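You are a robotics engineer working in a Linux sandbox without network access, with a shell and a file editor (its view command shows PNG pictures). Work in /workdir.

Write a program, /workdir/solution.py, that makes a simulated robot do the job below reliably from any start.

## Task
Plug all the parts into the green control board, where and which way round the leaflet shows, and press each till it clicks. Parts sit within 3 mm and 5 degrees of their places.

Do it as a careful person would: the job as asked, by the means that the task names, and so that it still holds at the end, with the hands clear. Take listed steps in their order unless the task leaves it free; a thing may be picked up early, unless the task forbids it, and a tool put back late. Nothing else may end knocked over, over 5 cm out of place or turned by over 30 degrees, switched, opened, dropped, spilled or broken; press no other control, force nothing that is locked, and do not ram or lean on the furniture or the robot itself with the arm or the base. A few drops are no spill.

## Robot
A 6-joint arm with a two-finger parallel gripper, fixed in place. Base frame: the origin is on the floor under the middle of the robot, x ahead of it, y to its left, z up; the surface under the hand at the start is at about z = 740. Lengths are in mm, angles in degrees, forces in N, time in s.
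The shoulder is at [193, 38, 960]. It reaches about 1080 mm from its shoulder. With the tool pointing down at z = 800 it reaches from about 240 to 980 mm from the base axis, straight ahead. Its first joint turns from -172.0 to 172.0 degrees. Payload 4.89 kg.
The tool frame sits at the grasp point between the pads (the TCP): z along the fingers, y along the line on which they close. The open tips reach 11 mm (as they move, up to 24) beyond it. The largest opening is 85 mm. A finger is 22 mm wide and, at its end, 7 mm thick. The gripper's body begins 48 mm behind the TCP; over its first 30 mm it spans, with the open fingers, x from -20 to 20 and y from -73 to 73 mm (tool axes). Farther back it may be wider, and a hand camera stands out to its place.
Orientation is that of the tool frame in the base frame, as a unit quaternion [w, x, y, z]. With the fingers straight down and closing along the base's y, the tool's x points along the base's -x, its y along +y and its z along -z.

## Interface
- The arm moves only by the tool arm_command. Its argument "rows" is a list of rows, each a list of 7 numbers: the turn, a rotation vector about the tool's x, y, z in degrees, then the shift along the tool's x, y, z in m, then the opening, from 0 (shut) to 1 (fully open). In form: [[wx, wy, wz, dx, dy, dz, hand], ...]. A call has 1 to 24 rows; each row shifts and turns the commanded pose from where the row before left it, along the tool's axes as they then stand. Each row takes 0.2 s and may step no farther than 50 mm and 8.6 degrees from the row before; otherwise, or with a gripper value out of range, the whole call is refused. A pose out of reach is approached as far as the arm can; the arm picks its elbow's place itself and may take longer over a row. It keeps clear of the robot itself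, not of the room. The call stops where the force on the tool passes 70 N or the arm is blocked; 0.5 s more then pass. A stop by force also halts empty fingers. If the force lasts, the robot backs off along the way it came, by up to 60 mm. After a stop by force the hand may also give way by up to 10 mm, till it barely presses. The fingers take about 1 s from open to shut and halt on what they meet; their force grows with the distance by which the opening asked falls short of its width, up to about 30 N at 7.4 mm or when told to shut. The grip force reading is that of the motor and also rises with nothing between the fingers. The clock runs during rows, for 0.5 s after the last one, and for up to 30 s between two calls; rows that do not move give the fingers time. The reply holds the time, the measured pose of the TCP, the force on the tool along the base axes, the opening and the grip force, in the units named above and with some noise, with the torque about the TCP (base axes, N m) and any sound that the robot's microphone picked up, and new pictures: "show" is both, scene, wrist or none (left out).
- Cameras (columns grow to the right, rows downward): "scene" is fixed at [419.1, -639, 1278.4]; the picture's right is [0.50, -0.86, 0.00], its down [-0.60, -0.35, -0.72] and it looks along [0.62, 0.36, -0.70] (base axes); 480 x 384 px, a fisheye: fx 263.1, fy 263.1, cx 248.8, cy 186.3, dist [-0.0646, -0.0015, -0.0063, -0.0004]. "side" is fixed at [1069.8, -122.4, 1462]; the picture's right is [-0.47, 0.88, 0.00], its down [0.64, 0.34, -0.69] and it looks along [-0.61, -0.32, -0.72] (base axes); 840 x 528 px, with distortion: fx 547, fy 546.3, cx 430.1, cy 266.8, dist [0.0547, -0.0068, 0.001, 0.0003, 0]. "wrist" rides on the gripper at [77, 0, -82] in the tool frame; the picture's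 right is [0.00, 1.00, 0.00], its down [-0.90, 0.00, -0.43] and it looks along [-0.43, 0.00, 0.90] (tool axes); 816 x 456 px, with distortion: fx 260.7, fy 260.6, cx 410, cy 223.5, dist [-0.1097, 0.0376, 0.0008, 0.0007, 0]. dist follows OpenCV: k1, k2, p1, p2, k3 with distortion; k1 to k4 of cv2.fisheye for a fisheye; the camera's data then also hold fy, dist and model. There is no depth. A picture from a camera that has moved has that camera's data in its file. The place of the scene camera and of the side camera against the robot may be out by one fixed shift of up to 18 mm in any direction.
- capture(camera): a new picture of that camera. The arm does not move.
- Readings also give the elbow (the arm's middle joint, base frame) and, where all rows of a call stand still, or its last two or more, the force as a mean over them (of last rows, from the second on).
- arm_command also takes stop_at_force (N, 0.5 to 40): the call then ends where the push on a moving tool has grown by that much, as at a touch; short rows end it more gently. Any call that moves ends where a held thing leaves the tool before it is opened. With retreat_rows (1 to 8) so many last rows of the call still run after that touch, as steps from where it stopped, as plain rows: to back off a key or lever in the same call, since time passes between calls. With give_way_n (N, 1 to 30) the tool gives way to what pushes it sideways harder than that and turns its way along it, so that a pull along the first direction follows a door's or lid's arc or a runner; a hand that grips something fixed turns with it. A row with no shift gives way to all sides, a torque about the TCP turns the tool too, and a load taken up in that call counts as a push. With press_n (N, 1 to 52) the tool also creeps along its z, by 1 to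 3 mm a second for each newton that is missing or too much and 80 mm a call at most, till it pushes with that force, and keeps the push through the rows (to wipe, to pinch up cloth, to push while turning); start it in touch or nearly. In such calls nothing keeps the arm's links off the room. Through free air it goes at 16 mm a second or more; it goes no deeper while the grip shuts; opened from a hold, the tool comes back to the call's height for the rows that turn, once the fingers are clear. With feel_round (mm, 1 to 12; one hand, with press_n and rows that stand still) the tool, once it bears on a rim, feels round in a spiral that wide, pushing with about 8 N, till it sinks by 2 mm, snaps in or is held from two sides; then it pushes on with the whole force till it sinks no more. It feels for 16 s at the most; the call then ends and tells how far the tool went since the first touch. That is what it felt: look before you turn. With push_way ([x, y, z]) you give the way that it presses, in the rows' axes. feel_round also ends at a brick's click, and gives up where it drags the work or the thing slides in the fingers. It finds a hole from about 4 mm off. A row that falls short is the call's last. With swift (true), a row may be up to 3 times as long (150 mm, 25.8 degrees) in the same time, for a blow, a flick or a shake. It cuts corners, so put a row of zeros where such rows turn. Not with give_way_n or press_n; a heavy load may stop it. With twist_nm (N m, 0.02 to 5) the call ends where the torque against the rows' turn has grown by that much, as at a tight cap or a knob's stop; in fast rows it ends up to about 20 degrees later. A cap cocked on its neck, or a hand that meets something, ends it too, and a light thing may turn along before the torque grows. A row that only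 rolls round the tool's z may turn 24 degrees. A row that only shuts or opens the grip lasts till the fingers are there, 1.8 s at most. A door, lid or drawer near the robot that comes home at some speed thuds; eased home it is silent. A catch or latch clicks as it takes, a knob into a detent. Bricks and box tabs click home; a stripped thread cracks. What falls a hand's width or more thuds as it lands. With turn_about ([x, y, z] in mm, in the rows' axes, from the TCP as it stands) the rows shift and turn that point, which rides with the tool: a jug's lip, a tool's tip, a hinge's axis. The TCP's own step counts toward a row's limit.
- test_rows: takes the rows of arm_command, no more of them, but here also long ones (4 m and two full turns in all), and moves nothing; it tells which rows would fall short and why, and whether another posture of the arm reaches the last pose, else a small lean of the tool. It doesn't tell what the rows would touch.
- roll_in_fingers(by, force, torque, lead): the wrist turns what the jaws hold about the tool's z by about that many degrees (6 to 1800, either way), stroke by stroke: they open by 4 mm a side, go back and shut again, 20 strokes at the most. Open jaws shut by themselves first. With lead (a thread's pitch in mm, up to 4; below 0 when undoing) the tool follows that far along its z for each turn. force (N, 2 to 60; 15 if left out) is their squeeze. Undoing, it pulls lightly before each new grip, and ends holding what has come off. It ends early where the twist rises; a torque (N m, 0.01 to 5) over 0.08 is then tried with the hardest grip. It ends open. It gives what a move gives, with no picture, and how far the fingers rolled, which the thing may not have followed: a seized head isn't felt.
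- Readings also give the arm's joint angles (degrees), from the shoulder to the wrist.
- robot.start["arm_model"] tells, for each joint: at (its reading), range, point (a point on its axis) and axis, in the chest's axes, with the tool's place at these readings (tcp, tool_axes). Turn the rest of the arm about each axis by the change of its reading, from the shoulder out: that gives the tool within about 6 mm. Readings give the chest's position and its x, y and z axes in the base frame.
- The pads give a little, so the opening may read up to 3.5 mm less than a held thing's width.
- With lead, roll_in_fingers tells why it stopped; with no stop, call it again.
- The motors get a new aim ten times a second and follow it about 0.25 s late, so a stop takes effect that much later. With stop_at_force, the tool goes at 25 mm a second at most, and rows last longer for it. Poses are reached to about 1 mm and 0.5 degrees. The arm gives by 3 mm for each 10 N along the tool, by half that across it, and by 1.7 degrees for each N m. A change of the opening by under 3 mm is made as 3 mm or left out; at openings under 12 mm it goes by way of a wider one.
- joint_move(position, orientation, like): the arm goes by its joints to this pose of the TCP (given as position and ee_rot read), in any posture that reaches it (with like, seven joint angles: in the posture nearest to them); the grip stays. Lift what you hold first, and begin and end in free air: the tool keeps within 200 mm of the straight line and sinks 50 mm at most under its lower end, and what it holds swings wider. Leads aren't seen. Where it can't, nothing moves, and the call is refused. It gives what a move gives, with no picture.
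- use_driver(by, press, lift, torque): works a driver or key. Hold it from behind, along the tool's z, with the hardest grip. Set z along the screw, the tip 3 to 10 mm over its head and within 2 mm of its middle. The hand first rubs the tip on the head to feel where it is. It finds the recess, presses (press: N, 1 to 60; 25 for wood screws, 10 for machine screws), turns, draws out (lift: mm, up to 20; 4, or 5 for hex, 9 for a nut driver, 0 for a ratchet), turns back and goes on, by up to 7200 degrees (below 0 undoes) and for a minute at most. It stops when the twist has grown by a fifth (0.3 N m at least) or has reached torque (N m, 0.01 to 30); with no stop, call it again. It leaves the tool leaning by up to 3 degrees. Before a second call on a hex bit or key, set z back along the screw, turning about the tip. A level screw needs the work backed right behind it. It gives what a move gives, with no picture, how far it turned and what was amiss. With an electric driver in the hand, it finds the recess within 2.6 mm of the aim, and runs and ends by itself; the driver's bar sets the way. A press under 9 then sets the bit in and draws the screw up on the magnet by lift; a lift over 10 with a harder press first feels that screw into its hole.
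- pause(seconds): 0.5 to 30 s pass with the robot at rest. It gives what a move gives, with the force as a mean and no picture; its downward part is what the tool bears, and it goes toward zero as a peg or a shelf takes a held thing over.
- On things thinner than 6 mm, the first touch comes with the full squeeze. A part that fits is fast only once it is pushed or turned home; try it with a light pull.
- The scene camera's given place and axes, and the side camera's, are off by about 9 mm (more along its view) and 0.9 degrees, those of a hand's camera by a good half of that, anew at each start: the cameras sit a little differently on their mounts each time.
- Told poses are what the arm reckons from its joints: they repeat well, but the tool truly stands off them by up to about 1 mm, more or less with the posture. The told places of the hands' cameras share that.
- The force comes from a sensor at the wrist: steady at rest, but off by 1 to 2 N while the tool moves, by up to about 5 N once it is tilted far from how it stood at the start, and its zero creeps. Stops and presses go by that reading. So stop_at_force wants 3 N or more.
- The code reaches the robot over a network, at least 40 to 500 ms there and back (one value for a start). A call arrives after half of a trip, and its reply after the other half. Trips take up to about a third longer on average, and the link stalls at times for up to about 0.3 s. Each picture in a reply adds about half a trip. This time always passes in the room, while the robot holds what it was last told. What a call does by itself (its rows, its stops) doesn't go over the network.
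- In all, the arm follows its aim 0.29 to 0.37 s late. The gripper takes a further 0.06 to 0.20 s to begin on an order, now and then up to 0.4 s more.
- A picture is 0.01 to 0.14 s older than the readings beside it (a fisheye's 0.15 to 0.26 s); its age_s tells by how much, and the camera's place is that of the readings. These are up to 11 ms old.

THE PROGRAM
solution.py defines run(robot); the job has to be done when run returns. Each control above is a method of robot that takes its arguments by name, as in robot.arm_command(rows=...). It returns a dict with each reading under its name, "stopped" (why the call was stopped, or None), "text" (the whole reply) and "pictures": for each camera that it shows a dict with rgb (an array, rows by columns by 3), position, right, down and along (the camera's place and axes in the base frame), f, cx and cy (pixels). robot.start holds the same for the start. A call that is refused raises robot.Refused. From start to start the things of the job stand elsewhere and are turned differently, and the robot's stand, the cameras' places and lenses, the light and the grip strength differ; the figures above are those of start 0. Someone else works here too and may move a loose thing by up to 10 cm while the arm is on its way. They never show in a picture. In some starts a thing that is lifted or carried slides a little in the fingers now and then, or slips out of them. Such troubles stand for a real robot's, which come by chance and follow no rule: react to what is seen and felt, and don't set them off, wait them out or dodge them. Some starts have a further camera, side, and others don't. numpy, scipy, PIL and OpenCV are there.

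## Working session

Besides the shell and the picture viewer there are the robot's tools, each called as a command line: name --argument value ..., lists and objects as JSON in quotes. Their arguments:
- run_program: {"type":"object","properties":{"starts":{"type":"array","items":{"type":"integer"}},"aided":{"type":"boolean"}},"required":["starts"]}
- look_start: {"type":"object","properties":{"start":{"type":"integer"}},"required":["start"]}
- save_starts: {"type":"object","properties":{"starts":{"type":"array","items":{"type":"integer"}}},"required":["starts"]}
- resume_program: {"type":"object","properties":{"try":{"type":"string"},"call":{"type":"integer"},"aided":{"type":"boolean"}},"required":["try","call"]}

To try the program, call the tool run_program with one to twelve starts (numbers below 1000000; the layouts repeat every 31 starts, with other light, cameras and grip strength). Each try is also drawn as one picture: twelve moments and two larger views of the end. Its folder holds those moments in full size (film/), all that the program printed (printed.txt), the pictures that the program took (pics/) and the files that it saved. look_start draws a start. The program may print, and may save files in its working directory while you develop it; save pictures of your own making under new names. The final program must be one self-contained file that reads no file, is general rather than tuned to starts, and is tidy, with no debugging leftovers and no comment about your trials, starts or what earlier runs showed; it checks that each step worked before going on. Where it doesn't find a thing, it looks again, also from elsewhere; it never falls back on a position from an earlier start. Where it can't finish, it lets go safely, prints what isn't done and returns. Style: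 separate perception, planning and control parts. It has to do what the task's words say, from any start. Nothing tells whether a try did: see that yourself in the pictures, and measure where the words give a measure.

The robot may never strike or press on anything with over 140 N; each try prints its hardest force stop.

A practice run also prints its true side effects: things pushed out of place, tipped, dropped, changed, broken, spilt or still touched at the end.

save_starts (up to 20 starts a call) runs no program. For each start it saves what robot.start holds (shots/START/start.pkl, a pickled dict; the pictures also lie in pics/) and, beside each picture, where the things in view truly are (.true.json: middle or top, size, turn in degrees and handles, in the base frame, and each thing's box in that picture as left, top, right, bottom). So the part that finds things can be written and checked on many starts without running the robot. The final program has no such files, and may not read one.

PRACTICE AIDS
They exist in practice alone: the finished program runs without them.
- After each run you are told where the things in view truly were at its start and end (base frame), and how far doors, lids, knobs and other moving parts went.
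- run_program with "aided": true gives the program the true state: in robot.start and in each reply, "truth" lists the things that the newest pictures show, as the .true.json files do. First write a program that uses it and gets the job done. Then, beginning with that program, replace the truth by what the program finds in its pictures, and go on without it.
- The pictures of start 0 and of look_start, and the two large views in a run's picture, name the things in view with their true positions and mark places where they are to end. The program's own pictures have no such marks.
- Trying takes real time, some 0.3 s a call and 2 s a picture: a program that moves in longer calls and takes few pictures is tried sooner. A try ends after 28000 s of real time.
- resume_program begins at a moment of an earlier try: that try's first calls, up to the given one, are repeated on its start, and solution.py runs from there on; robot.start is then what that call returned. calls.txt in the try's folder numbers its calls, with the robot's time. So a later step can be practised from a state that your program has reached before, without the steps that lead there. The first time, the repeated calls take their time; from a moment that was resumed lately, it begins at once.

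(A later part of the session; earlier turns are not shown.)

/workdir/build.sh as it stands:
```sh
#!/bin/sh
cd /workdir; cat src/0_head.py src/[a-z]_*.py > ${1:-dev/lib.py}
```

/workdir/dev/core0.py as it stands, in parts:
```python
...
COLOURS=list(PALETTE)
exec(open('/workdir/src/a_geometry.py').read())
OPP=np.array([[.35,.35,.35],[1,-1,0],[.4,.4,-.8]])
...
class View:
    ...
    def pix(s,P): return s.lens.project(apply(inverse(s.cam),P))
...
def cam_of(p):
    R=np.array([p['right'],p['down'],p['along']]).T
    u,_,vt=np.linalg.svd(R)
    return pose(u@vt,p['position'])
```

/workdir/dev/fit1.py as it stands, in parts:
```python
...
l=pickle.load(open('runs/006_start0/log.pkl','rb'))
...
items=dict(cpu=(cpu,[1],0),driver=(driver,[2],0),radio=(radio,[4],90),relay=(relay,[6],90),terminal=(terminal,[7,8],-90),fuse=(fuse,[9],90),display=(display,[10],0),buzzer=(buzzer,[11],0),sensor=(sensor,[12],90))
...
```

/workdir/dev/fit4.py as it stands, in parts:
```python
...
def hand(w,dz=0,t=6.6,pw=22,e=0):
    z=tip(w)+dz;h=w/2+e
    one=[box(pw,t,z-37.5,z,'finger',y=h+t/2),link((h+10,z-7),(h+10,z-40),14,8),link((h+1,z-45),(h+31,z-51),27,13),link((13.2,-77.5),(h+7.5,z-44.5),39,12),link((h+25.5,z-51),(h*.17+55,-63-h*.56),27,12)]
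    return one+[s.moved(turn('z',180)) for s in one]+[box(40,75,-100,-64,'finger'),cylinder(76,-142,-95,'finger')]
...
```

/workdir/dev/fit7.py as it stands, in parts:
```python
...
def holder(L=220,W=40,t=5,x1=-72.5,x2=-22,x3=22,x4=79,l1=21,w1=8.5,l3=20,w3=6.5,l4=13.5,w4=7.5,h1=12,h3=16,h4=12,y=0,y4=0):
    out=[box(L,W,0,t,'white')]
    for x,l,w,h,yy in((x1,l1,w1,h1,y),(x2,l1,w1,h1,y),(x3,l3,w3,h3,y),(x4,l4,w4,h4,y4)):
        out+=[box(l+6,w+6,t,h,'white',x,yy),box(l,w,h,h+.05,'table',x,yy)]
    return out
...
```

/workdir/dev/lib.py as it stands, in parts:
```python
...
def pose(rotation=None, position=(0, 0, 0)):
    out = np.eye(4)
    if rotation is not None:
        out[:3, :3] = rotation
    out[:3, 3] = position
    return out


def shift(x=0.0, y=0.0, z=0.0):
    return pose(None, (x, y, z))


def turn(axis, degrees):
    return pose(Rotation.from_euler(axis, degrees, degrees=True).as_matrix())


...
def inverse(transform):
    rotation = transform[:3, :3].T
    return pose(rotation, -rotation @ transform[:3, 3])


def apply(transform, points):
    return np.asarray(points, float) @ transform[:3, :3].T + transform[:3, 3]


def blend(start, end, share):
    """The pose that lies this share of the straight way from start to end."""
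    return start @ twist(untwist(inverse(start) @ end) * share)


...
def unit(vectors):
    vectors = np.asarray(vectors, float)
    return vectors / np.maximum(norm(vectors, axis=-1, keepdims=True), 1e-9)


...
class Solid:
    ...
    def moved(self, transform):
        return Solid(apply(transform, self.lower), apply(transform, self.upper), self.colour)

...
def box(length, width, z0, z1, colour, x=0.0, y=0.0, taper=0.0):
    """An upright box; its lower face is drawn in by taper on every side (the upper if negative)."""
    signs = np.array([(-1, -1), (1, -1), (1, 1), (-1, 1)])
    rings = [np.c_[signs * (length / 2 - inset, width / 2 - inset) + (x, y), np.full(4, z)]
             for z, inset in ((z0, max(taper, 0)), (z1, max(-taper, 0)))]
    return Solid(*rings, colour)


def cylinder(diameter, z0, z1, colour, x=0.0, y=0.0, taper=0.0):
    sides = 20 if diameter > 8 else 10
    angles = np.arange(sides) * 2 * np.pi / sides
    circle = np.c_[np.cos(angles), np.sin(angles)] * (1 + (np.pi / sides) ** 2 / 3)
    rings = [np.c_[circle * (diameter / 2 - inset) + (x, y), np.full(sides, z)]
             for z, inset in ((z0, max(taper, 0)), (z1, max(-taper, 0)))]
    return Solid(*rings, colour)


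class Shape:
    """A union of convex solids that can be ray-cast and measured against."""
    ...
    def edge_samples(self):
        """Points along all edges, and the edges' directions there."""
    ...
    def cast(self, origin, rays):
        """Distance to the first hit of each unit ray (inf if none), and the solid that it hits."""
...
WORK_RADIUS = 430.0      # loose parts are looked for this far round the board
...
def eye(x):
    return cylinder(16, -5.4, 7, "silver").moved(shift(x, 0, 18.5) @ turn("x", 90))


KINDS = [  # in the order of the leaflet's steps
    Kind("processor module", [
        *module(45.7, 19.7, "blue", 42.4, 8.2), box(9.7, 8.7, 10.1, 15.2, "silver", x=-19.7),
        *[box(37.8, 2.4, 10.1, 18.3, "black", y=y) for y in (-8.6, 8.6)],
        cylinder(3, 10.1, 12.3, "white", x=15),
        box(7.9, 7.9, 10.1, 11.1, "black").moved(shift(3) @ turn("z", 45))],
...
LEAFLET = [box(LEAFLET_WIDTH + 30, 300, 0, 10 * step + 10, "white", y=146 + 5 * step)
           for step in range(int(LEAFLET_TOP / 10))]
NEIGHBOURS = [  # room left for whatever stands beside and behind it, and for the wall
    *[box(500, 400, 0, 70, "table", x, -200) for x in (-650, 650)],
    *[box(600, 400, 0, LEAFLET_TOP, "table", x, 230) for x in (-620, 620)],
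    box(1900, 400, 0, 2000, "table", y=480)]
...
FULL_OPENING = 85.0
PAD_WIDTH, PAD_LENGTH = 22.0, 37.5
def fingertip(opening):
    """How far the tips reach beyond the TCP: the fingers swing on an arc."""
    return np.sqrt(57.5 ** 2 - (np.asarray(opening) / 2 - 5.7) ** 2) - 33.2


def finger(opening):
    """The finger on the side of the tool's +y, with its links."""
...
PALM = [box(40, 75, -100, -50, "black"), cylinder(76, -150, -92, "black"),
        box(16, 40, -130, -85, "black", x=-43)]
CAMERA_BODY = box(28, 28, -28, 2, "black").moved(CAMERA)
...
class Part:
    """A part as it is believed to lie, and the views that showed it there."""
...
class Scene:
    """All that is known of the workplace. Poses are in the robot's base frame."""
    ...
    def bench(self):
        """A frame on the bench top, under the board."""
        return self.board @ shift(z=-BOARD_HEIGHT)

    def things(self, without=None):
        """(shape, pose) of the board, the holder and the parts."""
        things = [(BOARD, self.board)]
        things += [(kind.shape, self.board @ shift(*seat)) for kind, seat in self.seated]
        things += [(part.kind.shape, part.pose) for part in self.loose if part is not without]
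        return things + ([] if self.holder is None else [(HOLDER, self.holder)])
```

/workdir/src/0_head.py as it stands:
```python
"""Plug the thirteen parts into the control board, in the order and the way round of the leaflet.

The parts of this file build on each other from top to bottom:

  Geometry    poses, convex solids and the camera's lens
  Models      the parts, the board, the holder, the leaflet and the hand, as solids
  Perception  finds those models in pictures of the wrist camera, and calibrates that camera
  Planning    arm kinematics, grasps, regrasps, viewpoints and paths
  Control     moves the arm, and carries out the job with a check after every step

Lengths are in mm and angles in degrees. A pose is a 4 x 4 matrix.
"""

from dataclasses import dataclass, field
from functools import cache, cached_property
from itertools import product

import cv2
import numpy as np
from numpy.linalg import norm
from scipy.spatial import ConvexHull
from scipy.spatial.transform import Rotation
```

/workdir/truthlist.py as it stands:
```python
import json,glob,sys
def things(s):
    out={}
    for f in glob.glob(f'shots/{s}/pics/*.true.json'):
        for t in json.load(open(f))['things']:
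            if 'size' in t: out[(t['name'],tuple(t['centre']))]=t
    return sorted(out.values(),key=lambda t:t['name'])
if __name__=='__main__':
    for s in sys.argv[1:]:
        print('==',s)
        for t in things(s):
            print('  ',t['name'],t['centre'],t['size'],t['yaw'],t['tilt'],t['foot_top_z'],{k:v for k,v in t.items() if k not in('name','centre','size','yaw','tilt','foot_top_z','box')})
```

```bash
cd /workdir; sed -i 's|angles = np.arange(sides) \* 2 \* np.pi / sides|angles = (np.arange(sides) + 0.5) * 2 * np.pi / sides|' src/a_geometry.py
python3 - <<'E'
import re
s=open('/workdir/src/a_geometry.py').read()
s=s.replace('''def blend(start, end, share):''','''def spread(transforms, points):
    """The points as each of several poses places them."""
    return points @ transforms[:, :3, :3].transpose(0, 2, 1) + transforms[:, None, :3, 3]


def blend(start, end, share):''')
open('/workdir/src/a_geometry.py','w').write(s)
E
cat > src/d_planning.py <<'E'


# ======================================================================================
# Planning: what the arm can reach, how to grasp and regrasp, and which way to go
# ======================================================================================

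UP = np.array([0.0, 0.0, 1.0])
HOVER = 36.0             # the hand comes and goes straight over this height
MAX_LEAN = 66.0          # of the tool from the vertical
REGRASP_COST = 5.0


class Kinematics:
    """The six-joint arm with its elbow up, measured from the robot's own model of it."""

    def __init__(self, start):
        model = start["arm_model"]
        points = np.array(model["point"]) + start["chest position"]
        axes = np.array(model["axis"])
        self.base = points[0]
        self.upper = norm(np.cross(points[3] - points[1], axes[1]))
        self.fore = norm(np.cross(points[4] - points[3], axes[1]))
        self.aside = (points[5] - points[0]) @ axes[1]
        self.wrist = norm(np.cross(points[6] - points[5], axes[6]))
        self.tool = (np.add(model["tcp"], start["chest position"]) - points[5]) @ axes[6]
        self.limits = np.delete(model["range"], 2, 0) + (4, -4)
        self.limits[2, 0], self.limits[4] = 12, (22, 158)  # clear of the singular postures

    def solve(self, tools):
        """Joint angles (NaN out of reach) and the centres of balls that cover wrist and forearm."""
        x, z = tools[:, :3, 0], tools[:, :3, 2]
        centre = tools[:, :3, 3] - self.tool * z - self.base
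        swing = np.arctan2(centre[:, 1], centre[:, 0]) - np.arcsin(
            np.minimum(self.aside / norm(centre[:, :2], axis=1), 1))
        ahead = np.c_[np.cos(swing), np.sin(swing), 0 * swing]
        left = np.cross(UP, ahead)
        link = unit(np.cross(z, left))
        pitch = np.arctan2(-link[:, 2], (link * ahead).sum(1))
        end = centre - self.wrist * link - self.aside * left
        reach, height = (end * ahead).sum(1), end[:, 2]
        bend = np.arccos(np.clip((reach ** 2 + height ** 2 - self.upper ** 2 - self.fore ** 2)
                                 / (2 * self.upper * self.fore), -1, 1))
        lift = np.arctan2(reach, height) - np.arctan2(self.fore * np.sin(bend),
                                                      self.upper + self.fore * np.cos(bend))
        joints = np.degrees(np.c_[swing, lift, bend, lift + bend - pitch,
                                  np.arccos(np.clip((z * left).sum(1), -1, 1)),
                                  np.arctan2((x * np.cross(link, z)).sum(1), -(x * link).sum(1))])
        joints[((joints < self.limits[:, 0]) | (joints > self.limits[:, 1])).any(1)] = np.nan
        elbow = self.upper * (np.sin(lift)[:, None] * ahead + np.cos(lift)[:, None] * UP)
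        balls = [centre + 55 * z, centre, centre - 25 * z, centre - 50 * link,
                 centre - (self.wrist + 20) * link, end + 70 * left, end - 15 * left,
                 0.8 * end + 0.2 * elbow, 0.6 * end + 0.4 * elbow]
        return joints, np.stack(balls, 1) + self.base

    def forward(self, joints):
        swing, lift, bend, first, second, roll = joints
        return (shift(*self.base) @ turn("z", swing) @ turn("y", lift) @ shift(z=self.upper)
                @ turn("y", bend) @ shift(0, self.aside, self.fore) @ turn("y", -first)
                @ shift(self.wrist) @ turn("x", 90 - second) @ turn("y", 180) @ turn("z", roll)
                @ shift(z=self.tool))


class Relief:
    """The height of the obstacles over each spot of the bench."""

    def __init__(self, frame, solids, cell, reach):
        self.to_grid = np.diag([1 / cell, 1 / cell, 1, 1]) @ shift(reach, reach) @ inverse(frame)
        self.cell = cell
        heights = np.zeros((int(2 * reach / cell),) * 2, np.float32)
        for corners in sorted((apply(self.to_grid, solid.corners) for solid in solids),
                              key=lambda corners: corners[:, 2].max()):
            outline = cv2.convexHull(np.int32(corners[:, :2] * 16))
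            cv2.fillConvexPoly(heights, outline, float(corners[:, 2].max()), shift=4)
        self.grown = {0: heights}

    def clearance(self, tools, points, margin):
        """For each tool pose, the least height of its points over all within margin of them."""
        if margin not in self.grown:
            size = 2 * int(round(margin / self.cell)) + 1
            self.grown[margin] = cv2.dilate(
                self.grown[0], cv2.getStructuringElement(cv2.MORPH_ELLIPSE, (size, size)))
        heights = self.grown[margin]
        placed = spread(np.float32(self.to_grid @ tools), np.float32(points))
        cells = np.clip(placed[..., :2] + 0.5, 0, len(heights) - 1).astype(np.int32)
        return (placed[..., 2] - heights[cells[..., 1], cells[..., 0]]).min(1)


@cache
def finger_points(opening, slack):
    """Points on both fingers' lower ends, at this opening and with slack more on each side."""
    points = [Shape(finger(width)[:2], spacing=3.5).edge_samples[0]
              for width in (opening, min(opening + 2 * slack, FULL_OPENING))]
    points = np.vstack([points[0][points[0][:, 1] < opening / 2 + 1], finger(opening)[0].corners,
                        points[1][points[1][:, 1] > opening / 2 + slack + 1]])
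    return np.vstack([points, points * (1, -1, 1)])


@cache
def body_points(opening):
    """Points on the rest of the hand."""
    links = finger(opening)[2:]
    solids = [*links, *[link.moved(turn("z", 180)) for link in links], *PALM, CAMERA_BODY]
    return np.vstack([solid.corners for solid in solids]
                     + [Shape([CAMERA_BODY], spacing=9).edge_samples[0]])


@dataclass
class Grasps:
    """Ways to hold one kind of part."""

    tools: np.ndarray        # tool poses in the part's frame
    widths: np.ndarray
    costs: np.ndarray        # high for small patches of contact, far from the part's middle
    press_costs: np.ndarray  # high where pressing the part home would turn it in the fingers

    def __getitem__(self, chosen):
        return Grasps(*[values[chosen] for values in vars(self).values()])


class Faces:
    """What two pads that close along one of a part's axes can touch of it."""

    STEP = 0.7

    def __init__(self, kind, axis):
        self.kind, self.closing = kind, np.eye(3)[axis]
        shape = kind.shape
        ranges = [np.arange(low + 0.3, high, self.STEP) for low, high in zip(shape.low, shape.high)]
        ranges[axis] = [0.0]
        points = np.array(list(product(*ranges)))
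        depths = []
        for side in (1, -1):
            source = shape.middle + 4000 * side * self.closing
            depths.append(source @ self.closing * side - shape.cast(source, unit(points - source))[0])
        solid = np.isfinite(depths).all(0)
        self.points, self.depths = points[solid], np.array(depths)[:, solid]

    def hold(self, tip, approach):
        """Width, middle along the closing axis, cost and press cost of pads that end at tip."""
        offsets = self.points - tip
        covered = ((np.abs(offsets @ np.cross(self.closing, approach)) < PAD_WIDTH / 2 - 0.7)
                   & (offsets @ approach < -0.7) & (offsets @ approach > -PAD_LENGTH))
        if covered.sum() * self.STEP ** 2 < 10:
            return None
        depths = self.depths[:, covered]
        outer = depths.max(1)
        patch = self.points[covered][(depths > outer[:, None] - 0.45).all(0)]
        if len(patch) * self.STEP ** 2 < 8:
            return None
        centre, size = patch.mean(0), np.sqrt(patch.var(0).sum())
        lever = np.cross(centre - self.kind.mass_centre, self.closing)
        cost = (3.2 / size) ** 2 + (norm(lever) / 9) ** 2
        overhang = np.cross(centre, self.closing)[2]
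        return outer.sum(), (outer[0] - outer[1]) / 2, cost, (overhang / size) ** 2 + 0.5 * cost


@cache
def grasps_of(kind):
    found = []
    for axis in (0, 2) if kind.symmetry > 2 else (0, 1, 2):
        faces = Faces(kind, axis)
        for pitch in np.arange(0, 360, 5.0):
            approach = Rotation.from_rotvec(np.radians(pitch) * faces.closing).apply(
                np.roll(faces.closing, 1))
            across = np.cross(faces.closing, approach)
            middle = kind.mass_centre @ approach
            for aside, depth in product((-8, -4, 0, 4, 8), np.arange(middle - 7, middle + 10, 1.5)):
                tip = depth * approach + (kind.mass_centre @ across + aside) * across
                held = faces.hold(tip, approach)
                if held is None or held[2] > 5:
                    continue
                width, offset, cost, press_cost = held
                tool = pose(np.c_[across, faces.closing, approach],
                            tip + offset * faces.closing - fingertip(width) * approach)
                for side in (tool, tool @ turn("z", 180)):
                    found.append((side, width, cost + (aside / 12) ** 2, press_cost))
    return Grasps(*map(np.array, zip(*found)))


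@dataclass(eq=False)
class Station:
    """A pose at which a part lies, or at which it may be put."""

    pose: np.ndarray
    role: str                # "source", "bench", "pocket" or "socket"
    local: np.ndarray = None  # for a pocket or a socket: its origin in the holder or the board
    cost: float = 0.0


class Planner:
    """Plans for one state of the scene; a part that is to be handled is no obstacle."""

    def __init__(self, kinematics, scene, without=None, blanket=0.0):
        self.kinematics, self.scene = kinematics, scene
        solids = [solid.moved(at) for shape, at in scene.things(without) for solid in shape.solids]
        if scene.leaflet is not None:
            solids += [solid.moved(scene.leaflet) for solid in LEAFLET + NEIGHBOURS]
        if blanket:
            solids.append(box(3000, 3000, 0, blanket, "table").moved(scene.bench))
        self.fine = Relief(scene.bench, solids, 0.5, WORK_RADIUS + 40)
        self.coarse = Relief(scene.bench, solids, 4.0, 900)

    def arm_is_clear(self, balls):
        return self.coarse.clearance(np.eye(4)[None], balls, 52) > 54

    def costs(self, tools, widths, slack, thorough=True):
        """What it costs to stand at each of these tool poses; inf where the arm can't."""
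        costs = np.full(len(tools), np.inf)
        lean = np.degrees(np.arccos(np.clip(-tools[:, 2, 2], -1, 1)))
        tips = tools[:, 2, 3] + fingertip(widths) * tools[:, 2, 2] - np.abs(tools[:, 2, 0]) * 11
        index = np.flatnonzero((lean < MAX_LEAN) & (tips > self.scene.bench[2, 3] + 0.8))
        joints, balls = self.kinematics.solve(tools[index])
        above, _ = self.kinematics.solve(shift(z=HOVER + 10) @ tools[index])
        fits = np.isfinite(joints + above).all(1) & self.arm_is_clear(balls)
        fits &= self.coarse.clearance(tools[index], CAMERA_BODY.corners, 4) > 6
        index, joints = index[fits], joints[fits]
        camera_low = np.maximum(-tools[index, 2, 0], 0)
        costs[index] = ((lean[index] / 50) ** 2 + 3 * camera_low ** 4 + (14 / joints[:, 2]) ** 2
                        + (np.abs(joints[:, 5]) / 175) ** 12)
        openings = np.ceil(widths[index] * 2) / 2
        for opening in np.unique(openings) if thorough else ():
            chosen = index[openings == opening]
            fingers = finger_points(opening, slack)
            body = self.coarse.clearance(tools[chosen], body_points(opening + 2 * slack), 8)
            tight = self.fine.clearance(tools[chosen], fingers, 0.5)
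            roomy = self.fine.clearance(tools[chosen], fingers, 3)
            costs[chosen] += np.where((body > 5) & (tight > 0.8), 0, np.inf)
            costs[chosen] += 1.5 * (roomy < 0.8) + 0.7 / np.maximum(tight, 0.8) + 4 / np.maximum(body, 5)
        return costs

    def options(self, kind, station, grasps, thorough=True):
        """For each grasp, its least cost at the station and the part's pose for that."""
        poses = [station.pose @ twin for twin in kind.twins]
        slack = 2.0 if station.role == "socket" else 4.0
        costs = np.array([self.costs(at @ grasps.tools, grasps.widths, slack, thorough)
                          for at in poses])
        if station.role == "socket":
            costs += grasps.press_costs
        return costs.min(0), np.array(poses)[costs.argmin(0)]

    def plan(self, kind, first_grasps, first_costs, goals, stops):
        """The cheapest first leg toward a goal, with regrasps at stops where it takes them.

        Returns the index of the first grasp, the station to go to and the part's pose there.
        """
        grasps = grasps_of(kind)
        stations = goals + stops
        is_goal = np.arange(len(stations)) < len(goals)
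        extra = np.array([station.cost for station in stations])
        arrive = np.array([self.options(kind, s, first_grasps, s in goals)[0] for s in stations])
        direct = first_costs + (arrive + extra[:, None])[is_goal].min(0, initial=np.inf)
        if direct.min() < first_costs.min() + REGRASP_COST + 2:
            stations, is_goal, extra, arrive = [x[:len(goals)] for x in (stations, is_goal, extra, arrive)]
        onward = np.array([self.options(kind, s, grasps, s in goals)[0] for s in stations])
        checked = is_goal.copy()
        while True:
            remaining = np.where(is_goal, extra, np.inf)
            following = np.full(len(stations), -1)
            for _ in range(3):
                holding = onward + remaining[:, None]
                leaving = onward + grasps.costs + holding.min(0)
                better = ~is_goal & (leaving.min(1) + REGRASP_COST + extra < remaining)
                following[better] = holding.argmin(0)[leaving.argmin(1)][better]
                remaining[better] = (leaving.min(1) + REGRASP_COST + extra)[better]
            total = first_costs + arrive + remaining[:, None]
            chosen, grasp = np.unravel_index(total.argmin(), total.shape)
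            if not np.isfinite(total[chosen, grasp]):
                return None
            chain = [chosen]
            while following[chain[-1]] >= 0:
                chain.append(following[chain[-1]])
            if checked[chain].all():
                station = stations[chosen]
                return grasp, station, self.options(kind, station, first_grasps[[grasp]])[1][0]
            for index in np.array(chain)[~checked[chain]]:
                arrive[index] = self.options(kind, stations[index], first_grasps)[0]
                onward[index] = self.options(kind, stations[index], grasps)[0]
                checked[index] = True

    def plan_pick(self, part, goals, stops):
        """The grasp (one of Grasps) and the tool's pose with which to take a part, or None."""
        grasps = grasps_of(part.kind)
        costs, poses = self.options(part.kind, Station(part.pose, "source"), grasps)
        usable = np.flatnonzero(np.isfinite(costs))
        if not len(usable):
            return None
        leg = self.plan(part.kind, grasps[usable], (costs + grasps.costs)[usable], goals, stops)
        if leg is None:
            return None
        best = usable[leg[0]]
        return grasps[[best]], poses[best] @ grasps.tools[best], leg[1]

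    def sockets(self, kind):
        free = [seat for seat in kind.seats if (kind, seat) not in self.scene.seated]
        return [Station(self.scene.board @ shift(*seat), "socket", seat, 3.0 * rank)
                for rank, seat in enumerate(free)]

    def stops(self, kind, spots):
        """Where the part can be put down for a new grasp: on the bench, or in the holder."""
        stations = []
        for spot, (rest, tipping) in product(spots, kind.rests):
            if tipping > 13 and np.abs(rest[2, :3]).max() > 0.995:
                stations += [Station(spot @ turn("z", yaw) @ rest, "bench", cost=25 / tipping)
                             for yaw in np.arange(0, 360 if kind.symmetry <= 2 else 1, 30)]
        if self.scene.holder is not None:
            for (x, y, z), side in product(kind.pockets, (1, -1)):
                local = shift(x, side * y, z) @ turn("z", 90 - 90 * side)
                at = self.scene.holder @ local
                if self.fine.clearance(at[None], kind.shape.corners * (1, 1, 0), 3)[0] > -12:
                    stations.append(Station(at, "pocket", local, 2.0))
        return stations
E
./build.sh; cat > dev/tplan.py <<'E'
import sys,time,pickle;sys.path[:0]=['/workdir','/workdir/dev']
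from lib import *
from truthlist import things
import os;os.chdir('/workdir')
KN={k.name:k for k in KINDS}
def true_part(t):
    k=KN[t['name']];roll=0 if t['tilt']<45 else t['tilt'];yaw=t['yaw']
    T=turn('z',yaw)@turn('x',roll)
    if k.name=='terminal block': T=T@turn('z',180)
    T=shift(*t['centre'][:2],0)@T@shift(*-k.shape.middle)
    return Part(k,shift(z=t['foot_top_z'][0]-apply(T,k.shape.corners)[:,2].min())@T)
def true_scene(s):
    T=things(s);b=[t for t in T if t['name']=='carrier board'][0]
    sc=Scene(board=shift(*b['centre'][:2],758)@turn('z',b['yaw']))
    sc.loose=[true_part(t) for t in T if t['name'] in KN]
    return sc,T
if __name__=='__main__':
    st=pickle.load(open('shots/0/start.pkl','rb'));K=Kinematics(st);print(vars(K))
    q=np.delete(st['joint angles'],2);F=K.forward(q);print(F.round(3),K.solve(F[None])[0],q)
    for q in ([20,40,60,140,60,100],[-120,10,100,70,130,-140]): print(K.solve(K.forward(q)[None])[0])
    for k in KINDS:
        t=time.time();g=grasps_of(k);print(k.name,len(g.costs),np.unique(g.widths.round()),g.costs.min().round(2),round(time.time()-t,1))
E
python3 dev/tplan.py
```

```text
{'base': array([ 6.010e+01, -1.000e-01,  9.599e+02]), 'upper': np.float64(424.94885140662524), 'fore': np.float64(391.9725647030415), 'aside': np.float64(133.99360000000001), 'wrist': np.float64(99.97006980411686), 'tool': np.float64(242.05671), 'limits': array([[-166.,  166.],
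       [ -91.,  108.],
       [  12.,  160.],
       [ -62.,  269.],
       [  22.,  158.],
       [-171.,  171.]])}
[[-1.000000e+00  3.000000e-03  2.000000e-03  3.046650e+02]
 [ 3.000000e-03  1.000000e+00  0.000000e+00 -3.707050e+02]
 [-2.000000e-03  0.000000e+00 -1.000000e+00  1.089228e+03]
 [ 0.000000e+00  0.000000e+00  0.000000e+00  1.000000e+00]] [[-74.2  -8.9 106.   97.1  89.9 -74. ]] [-74.2  -8.9 106.   97.1  89.9 -74. ]
[[ 20.  40.  60. 140.  60. 100.]]
[[-120.   10.  100.   70.  130. -140.]]
processor module 17468 [10. 18. 20. 37. 38. 42. 46.] 0.11 2.1
motor driver 20918 [ 6.  8. 12. 14. 15. 16. 17. 18. 20. 21. 22. 24.] 0.17 2.0
radio module 17646 [ 6.  9. 16. 17. 18. 21. 22. 26. 30.] 0.22 1.9
relay 24482 [13. 15. 16. 17. 19. 22.] 0.25 2.3
terminal block 23408 [ 7. 11. 13. 20. 21.] 0.26 2.1
blade fuse 14250 [ 1.  5. 13. 19.] 0.24 1.5
display module 24064 [10. 18. 19. 28. 30. 36. 39. 40.] 0.19 2.8
buzzer 14014 [11. 13. 17. 18. 19.] 0.48 1.4
distance sensor 15618 [ 1.  8. 12. 14. 15. 16. 20. 40. 41. 42. 45.] 0.13 2.0
speed knob 14674 [10. 11. 14. 16. 17. 18. 19.] 0.26 1.6
```

```bash
cd /workdir; cat > dev/tcol.py <<'E'
exec(open('/workdir/dev/fit1.py').read().split("if __name__")[0])
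sys.path.insert(0,'/workdir')
from truthlist import things
x,y=np.meshgrid(np.arange(-220,260,4.),np.arange(-230,130,4.));m=(abs(x)>125)|(abs(y)>95);G=np.c_[x[m],y[m],0*x[m]]
def tab(v,B):
    uv=v.pix(apply(B,G));ok=(uv>3).all(1)&(uv<v.lens.size-4).all(1)&((uv[:,1]<250)|(v.lens.size[0]!=816))
    if ok.sum()<200: return None
    c=v.rgb[uv[ok,1].astype(int),uv[ok,0].astype(int)];return np.median(c,0).astype(int),np.percentile(c.mean(1),[15,30,70,85]).astype(int)
for s in range(0,31):
    b=[t for t in things(s) if t['name']=='carrier board'][0];B=shift(*b['centre'][:2],740)@turn('z',b['yaw'])
    st=pickle.load(open(f'shots/{s}/start.pkl','rb'))
    print(s,*[tab(View(p,cam_of(p)),B) for n,p in st['pictures'].items() if n=='wrist'],end=' | ' if s%2==0 else '\n')
PO=pickle.load(open('dev/poses0.pkl','rb'))
print()
for t,r in l[1::7]:
    p=r['pictures']['wrist'];print(t,tab(View(p,cam_of(p)),PO['B']@shift(z=-18)))
E
python3 dev/tcol.py | sed 's/array//g'
```

```text
0 (([137, 122, 133]), ([ 92, 115, 136, 139])) | 1 (([137, 126, 134]), ([117, 128, 135, 141]))
2 (([110, 101, 111]), ([ 78,  98, 111, 114])) | 3 (([115, 102, 107]), ([ 91, 103, 112, 120]))
4 (([145, 129, 134]), ([121, 132, 146, 153])) | 5 None
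6 (([161, 145, 154]), ([139, 147, 159, 165])) | 7 (([155, 145, 157]), ([136, 147, 155, 160]))
8 (([138, 127, 136]), ([121, 130, 136, 139])) | 9 None
10 (([126, 114, 120]), ([ 94, 113, 127, 132])) | 11 None
12 (([153, 144, 152]), ([133, 145, 153, 157])) | 13 (([121, 102, 104]), ([ 93, 104, 115, 121]))
14 (([123, 109, 113]), ([102, 110, 120, 125])) | 15 (([144, 118, 121]), ([ 93, 105, 129, 131]))
16 (([154, 134, 145]), ([126, 138, 150, 153])) | 17 (([125, 113, 124]), ([ 99, 112, 123, 128]))
18 (([143, 134, 142]), ([134, 138, 141, 142])) | 19 (([134, 117, 121]), ([113, 120, 127, 132]))
20 (([146, 130, 134]), ([110, 119, 145, 149])) | 21 (([170, 149, 157]), ([137, 153, 162, 165]))
22 None | 23 None
24 (([129, 118, 121]), ([112, 120, 124, 126])) | 25 (([145, 133, 148]), ([121, 134, 154, 158]))
26 (([107, 103, 118]), ([ 94, 104, 113, 118])) | 27 (([193, 172, 184]), ([147, 172, 186, 190]))
28 (([124, 112, 116]), ([107, 115, 120, 123])) | 29 (([138, 127, 133]), ([116, 127, 137, 143]))
30 (([136, 121, 124]), ([120, 124, 129, 131])) | 
('board', -173, -60, -30) (([159, 144, 156]), ([130, 145, 161, 171]))
('board', -83, 0, -30) (([148, 133, 146]), ([122, 137, 150, 160]))
('board', 7, 60, -30) (([150, 135, 146]), ([ 97, 128, 155, 176]))
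('board', 97, 60, 30) (([131, 110, 116]), ([ 82,  97, 141, 156]))
('relay', 5, 100, -25) (([126, 110, 119]), ([ 52,  92, 128, 138]))
('distance sensor', 12, 100, -25) (([158, 141, 156]), ([ 97, 118, 160, 170]))
('terminal block', 7, 30, -25) (([153, 136, 149]), ([100, 136, 150, 155]))
('processor module', 1, -40, 10) (([153, 135, 147]), ([ 98, 128, 157, 172]))
('relay', 6, -40, -25) (([140, 124, 136]), ([100, 113, 140, 147]))
('blade fuse', 9, -40, 10) (([153, 137, 151]), ([105, 138, 156, 174]))
('processor module', 1, -110, -25) (([128, 112, 123]), ([ 74, 106, 127, 131]))
('terminal block', 8, -110, -25) (([164, 149, 162]), ([135, 153, 162, 212]))
('motor driver', 3, -170, -25) (([130, 116, 124]), ([ 71, 107, 136, 142]))
('display module', 10, -170, -25) (([155, 140, 152]), ([110, 137, 156, 162]))
```

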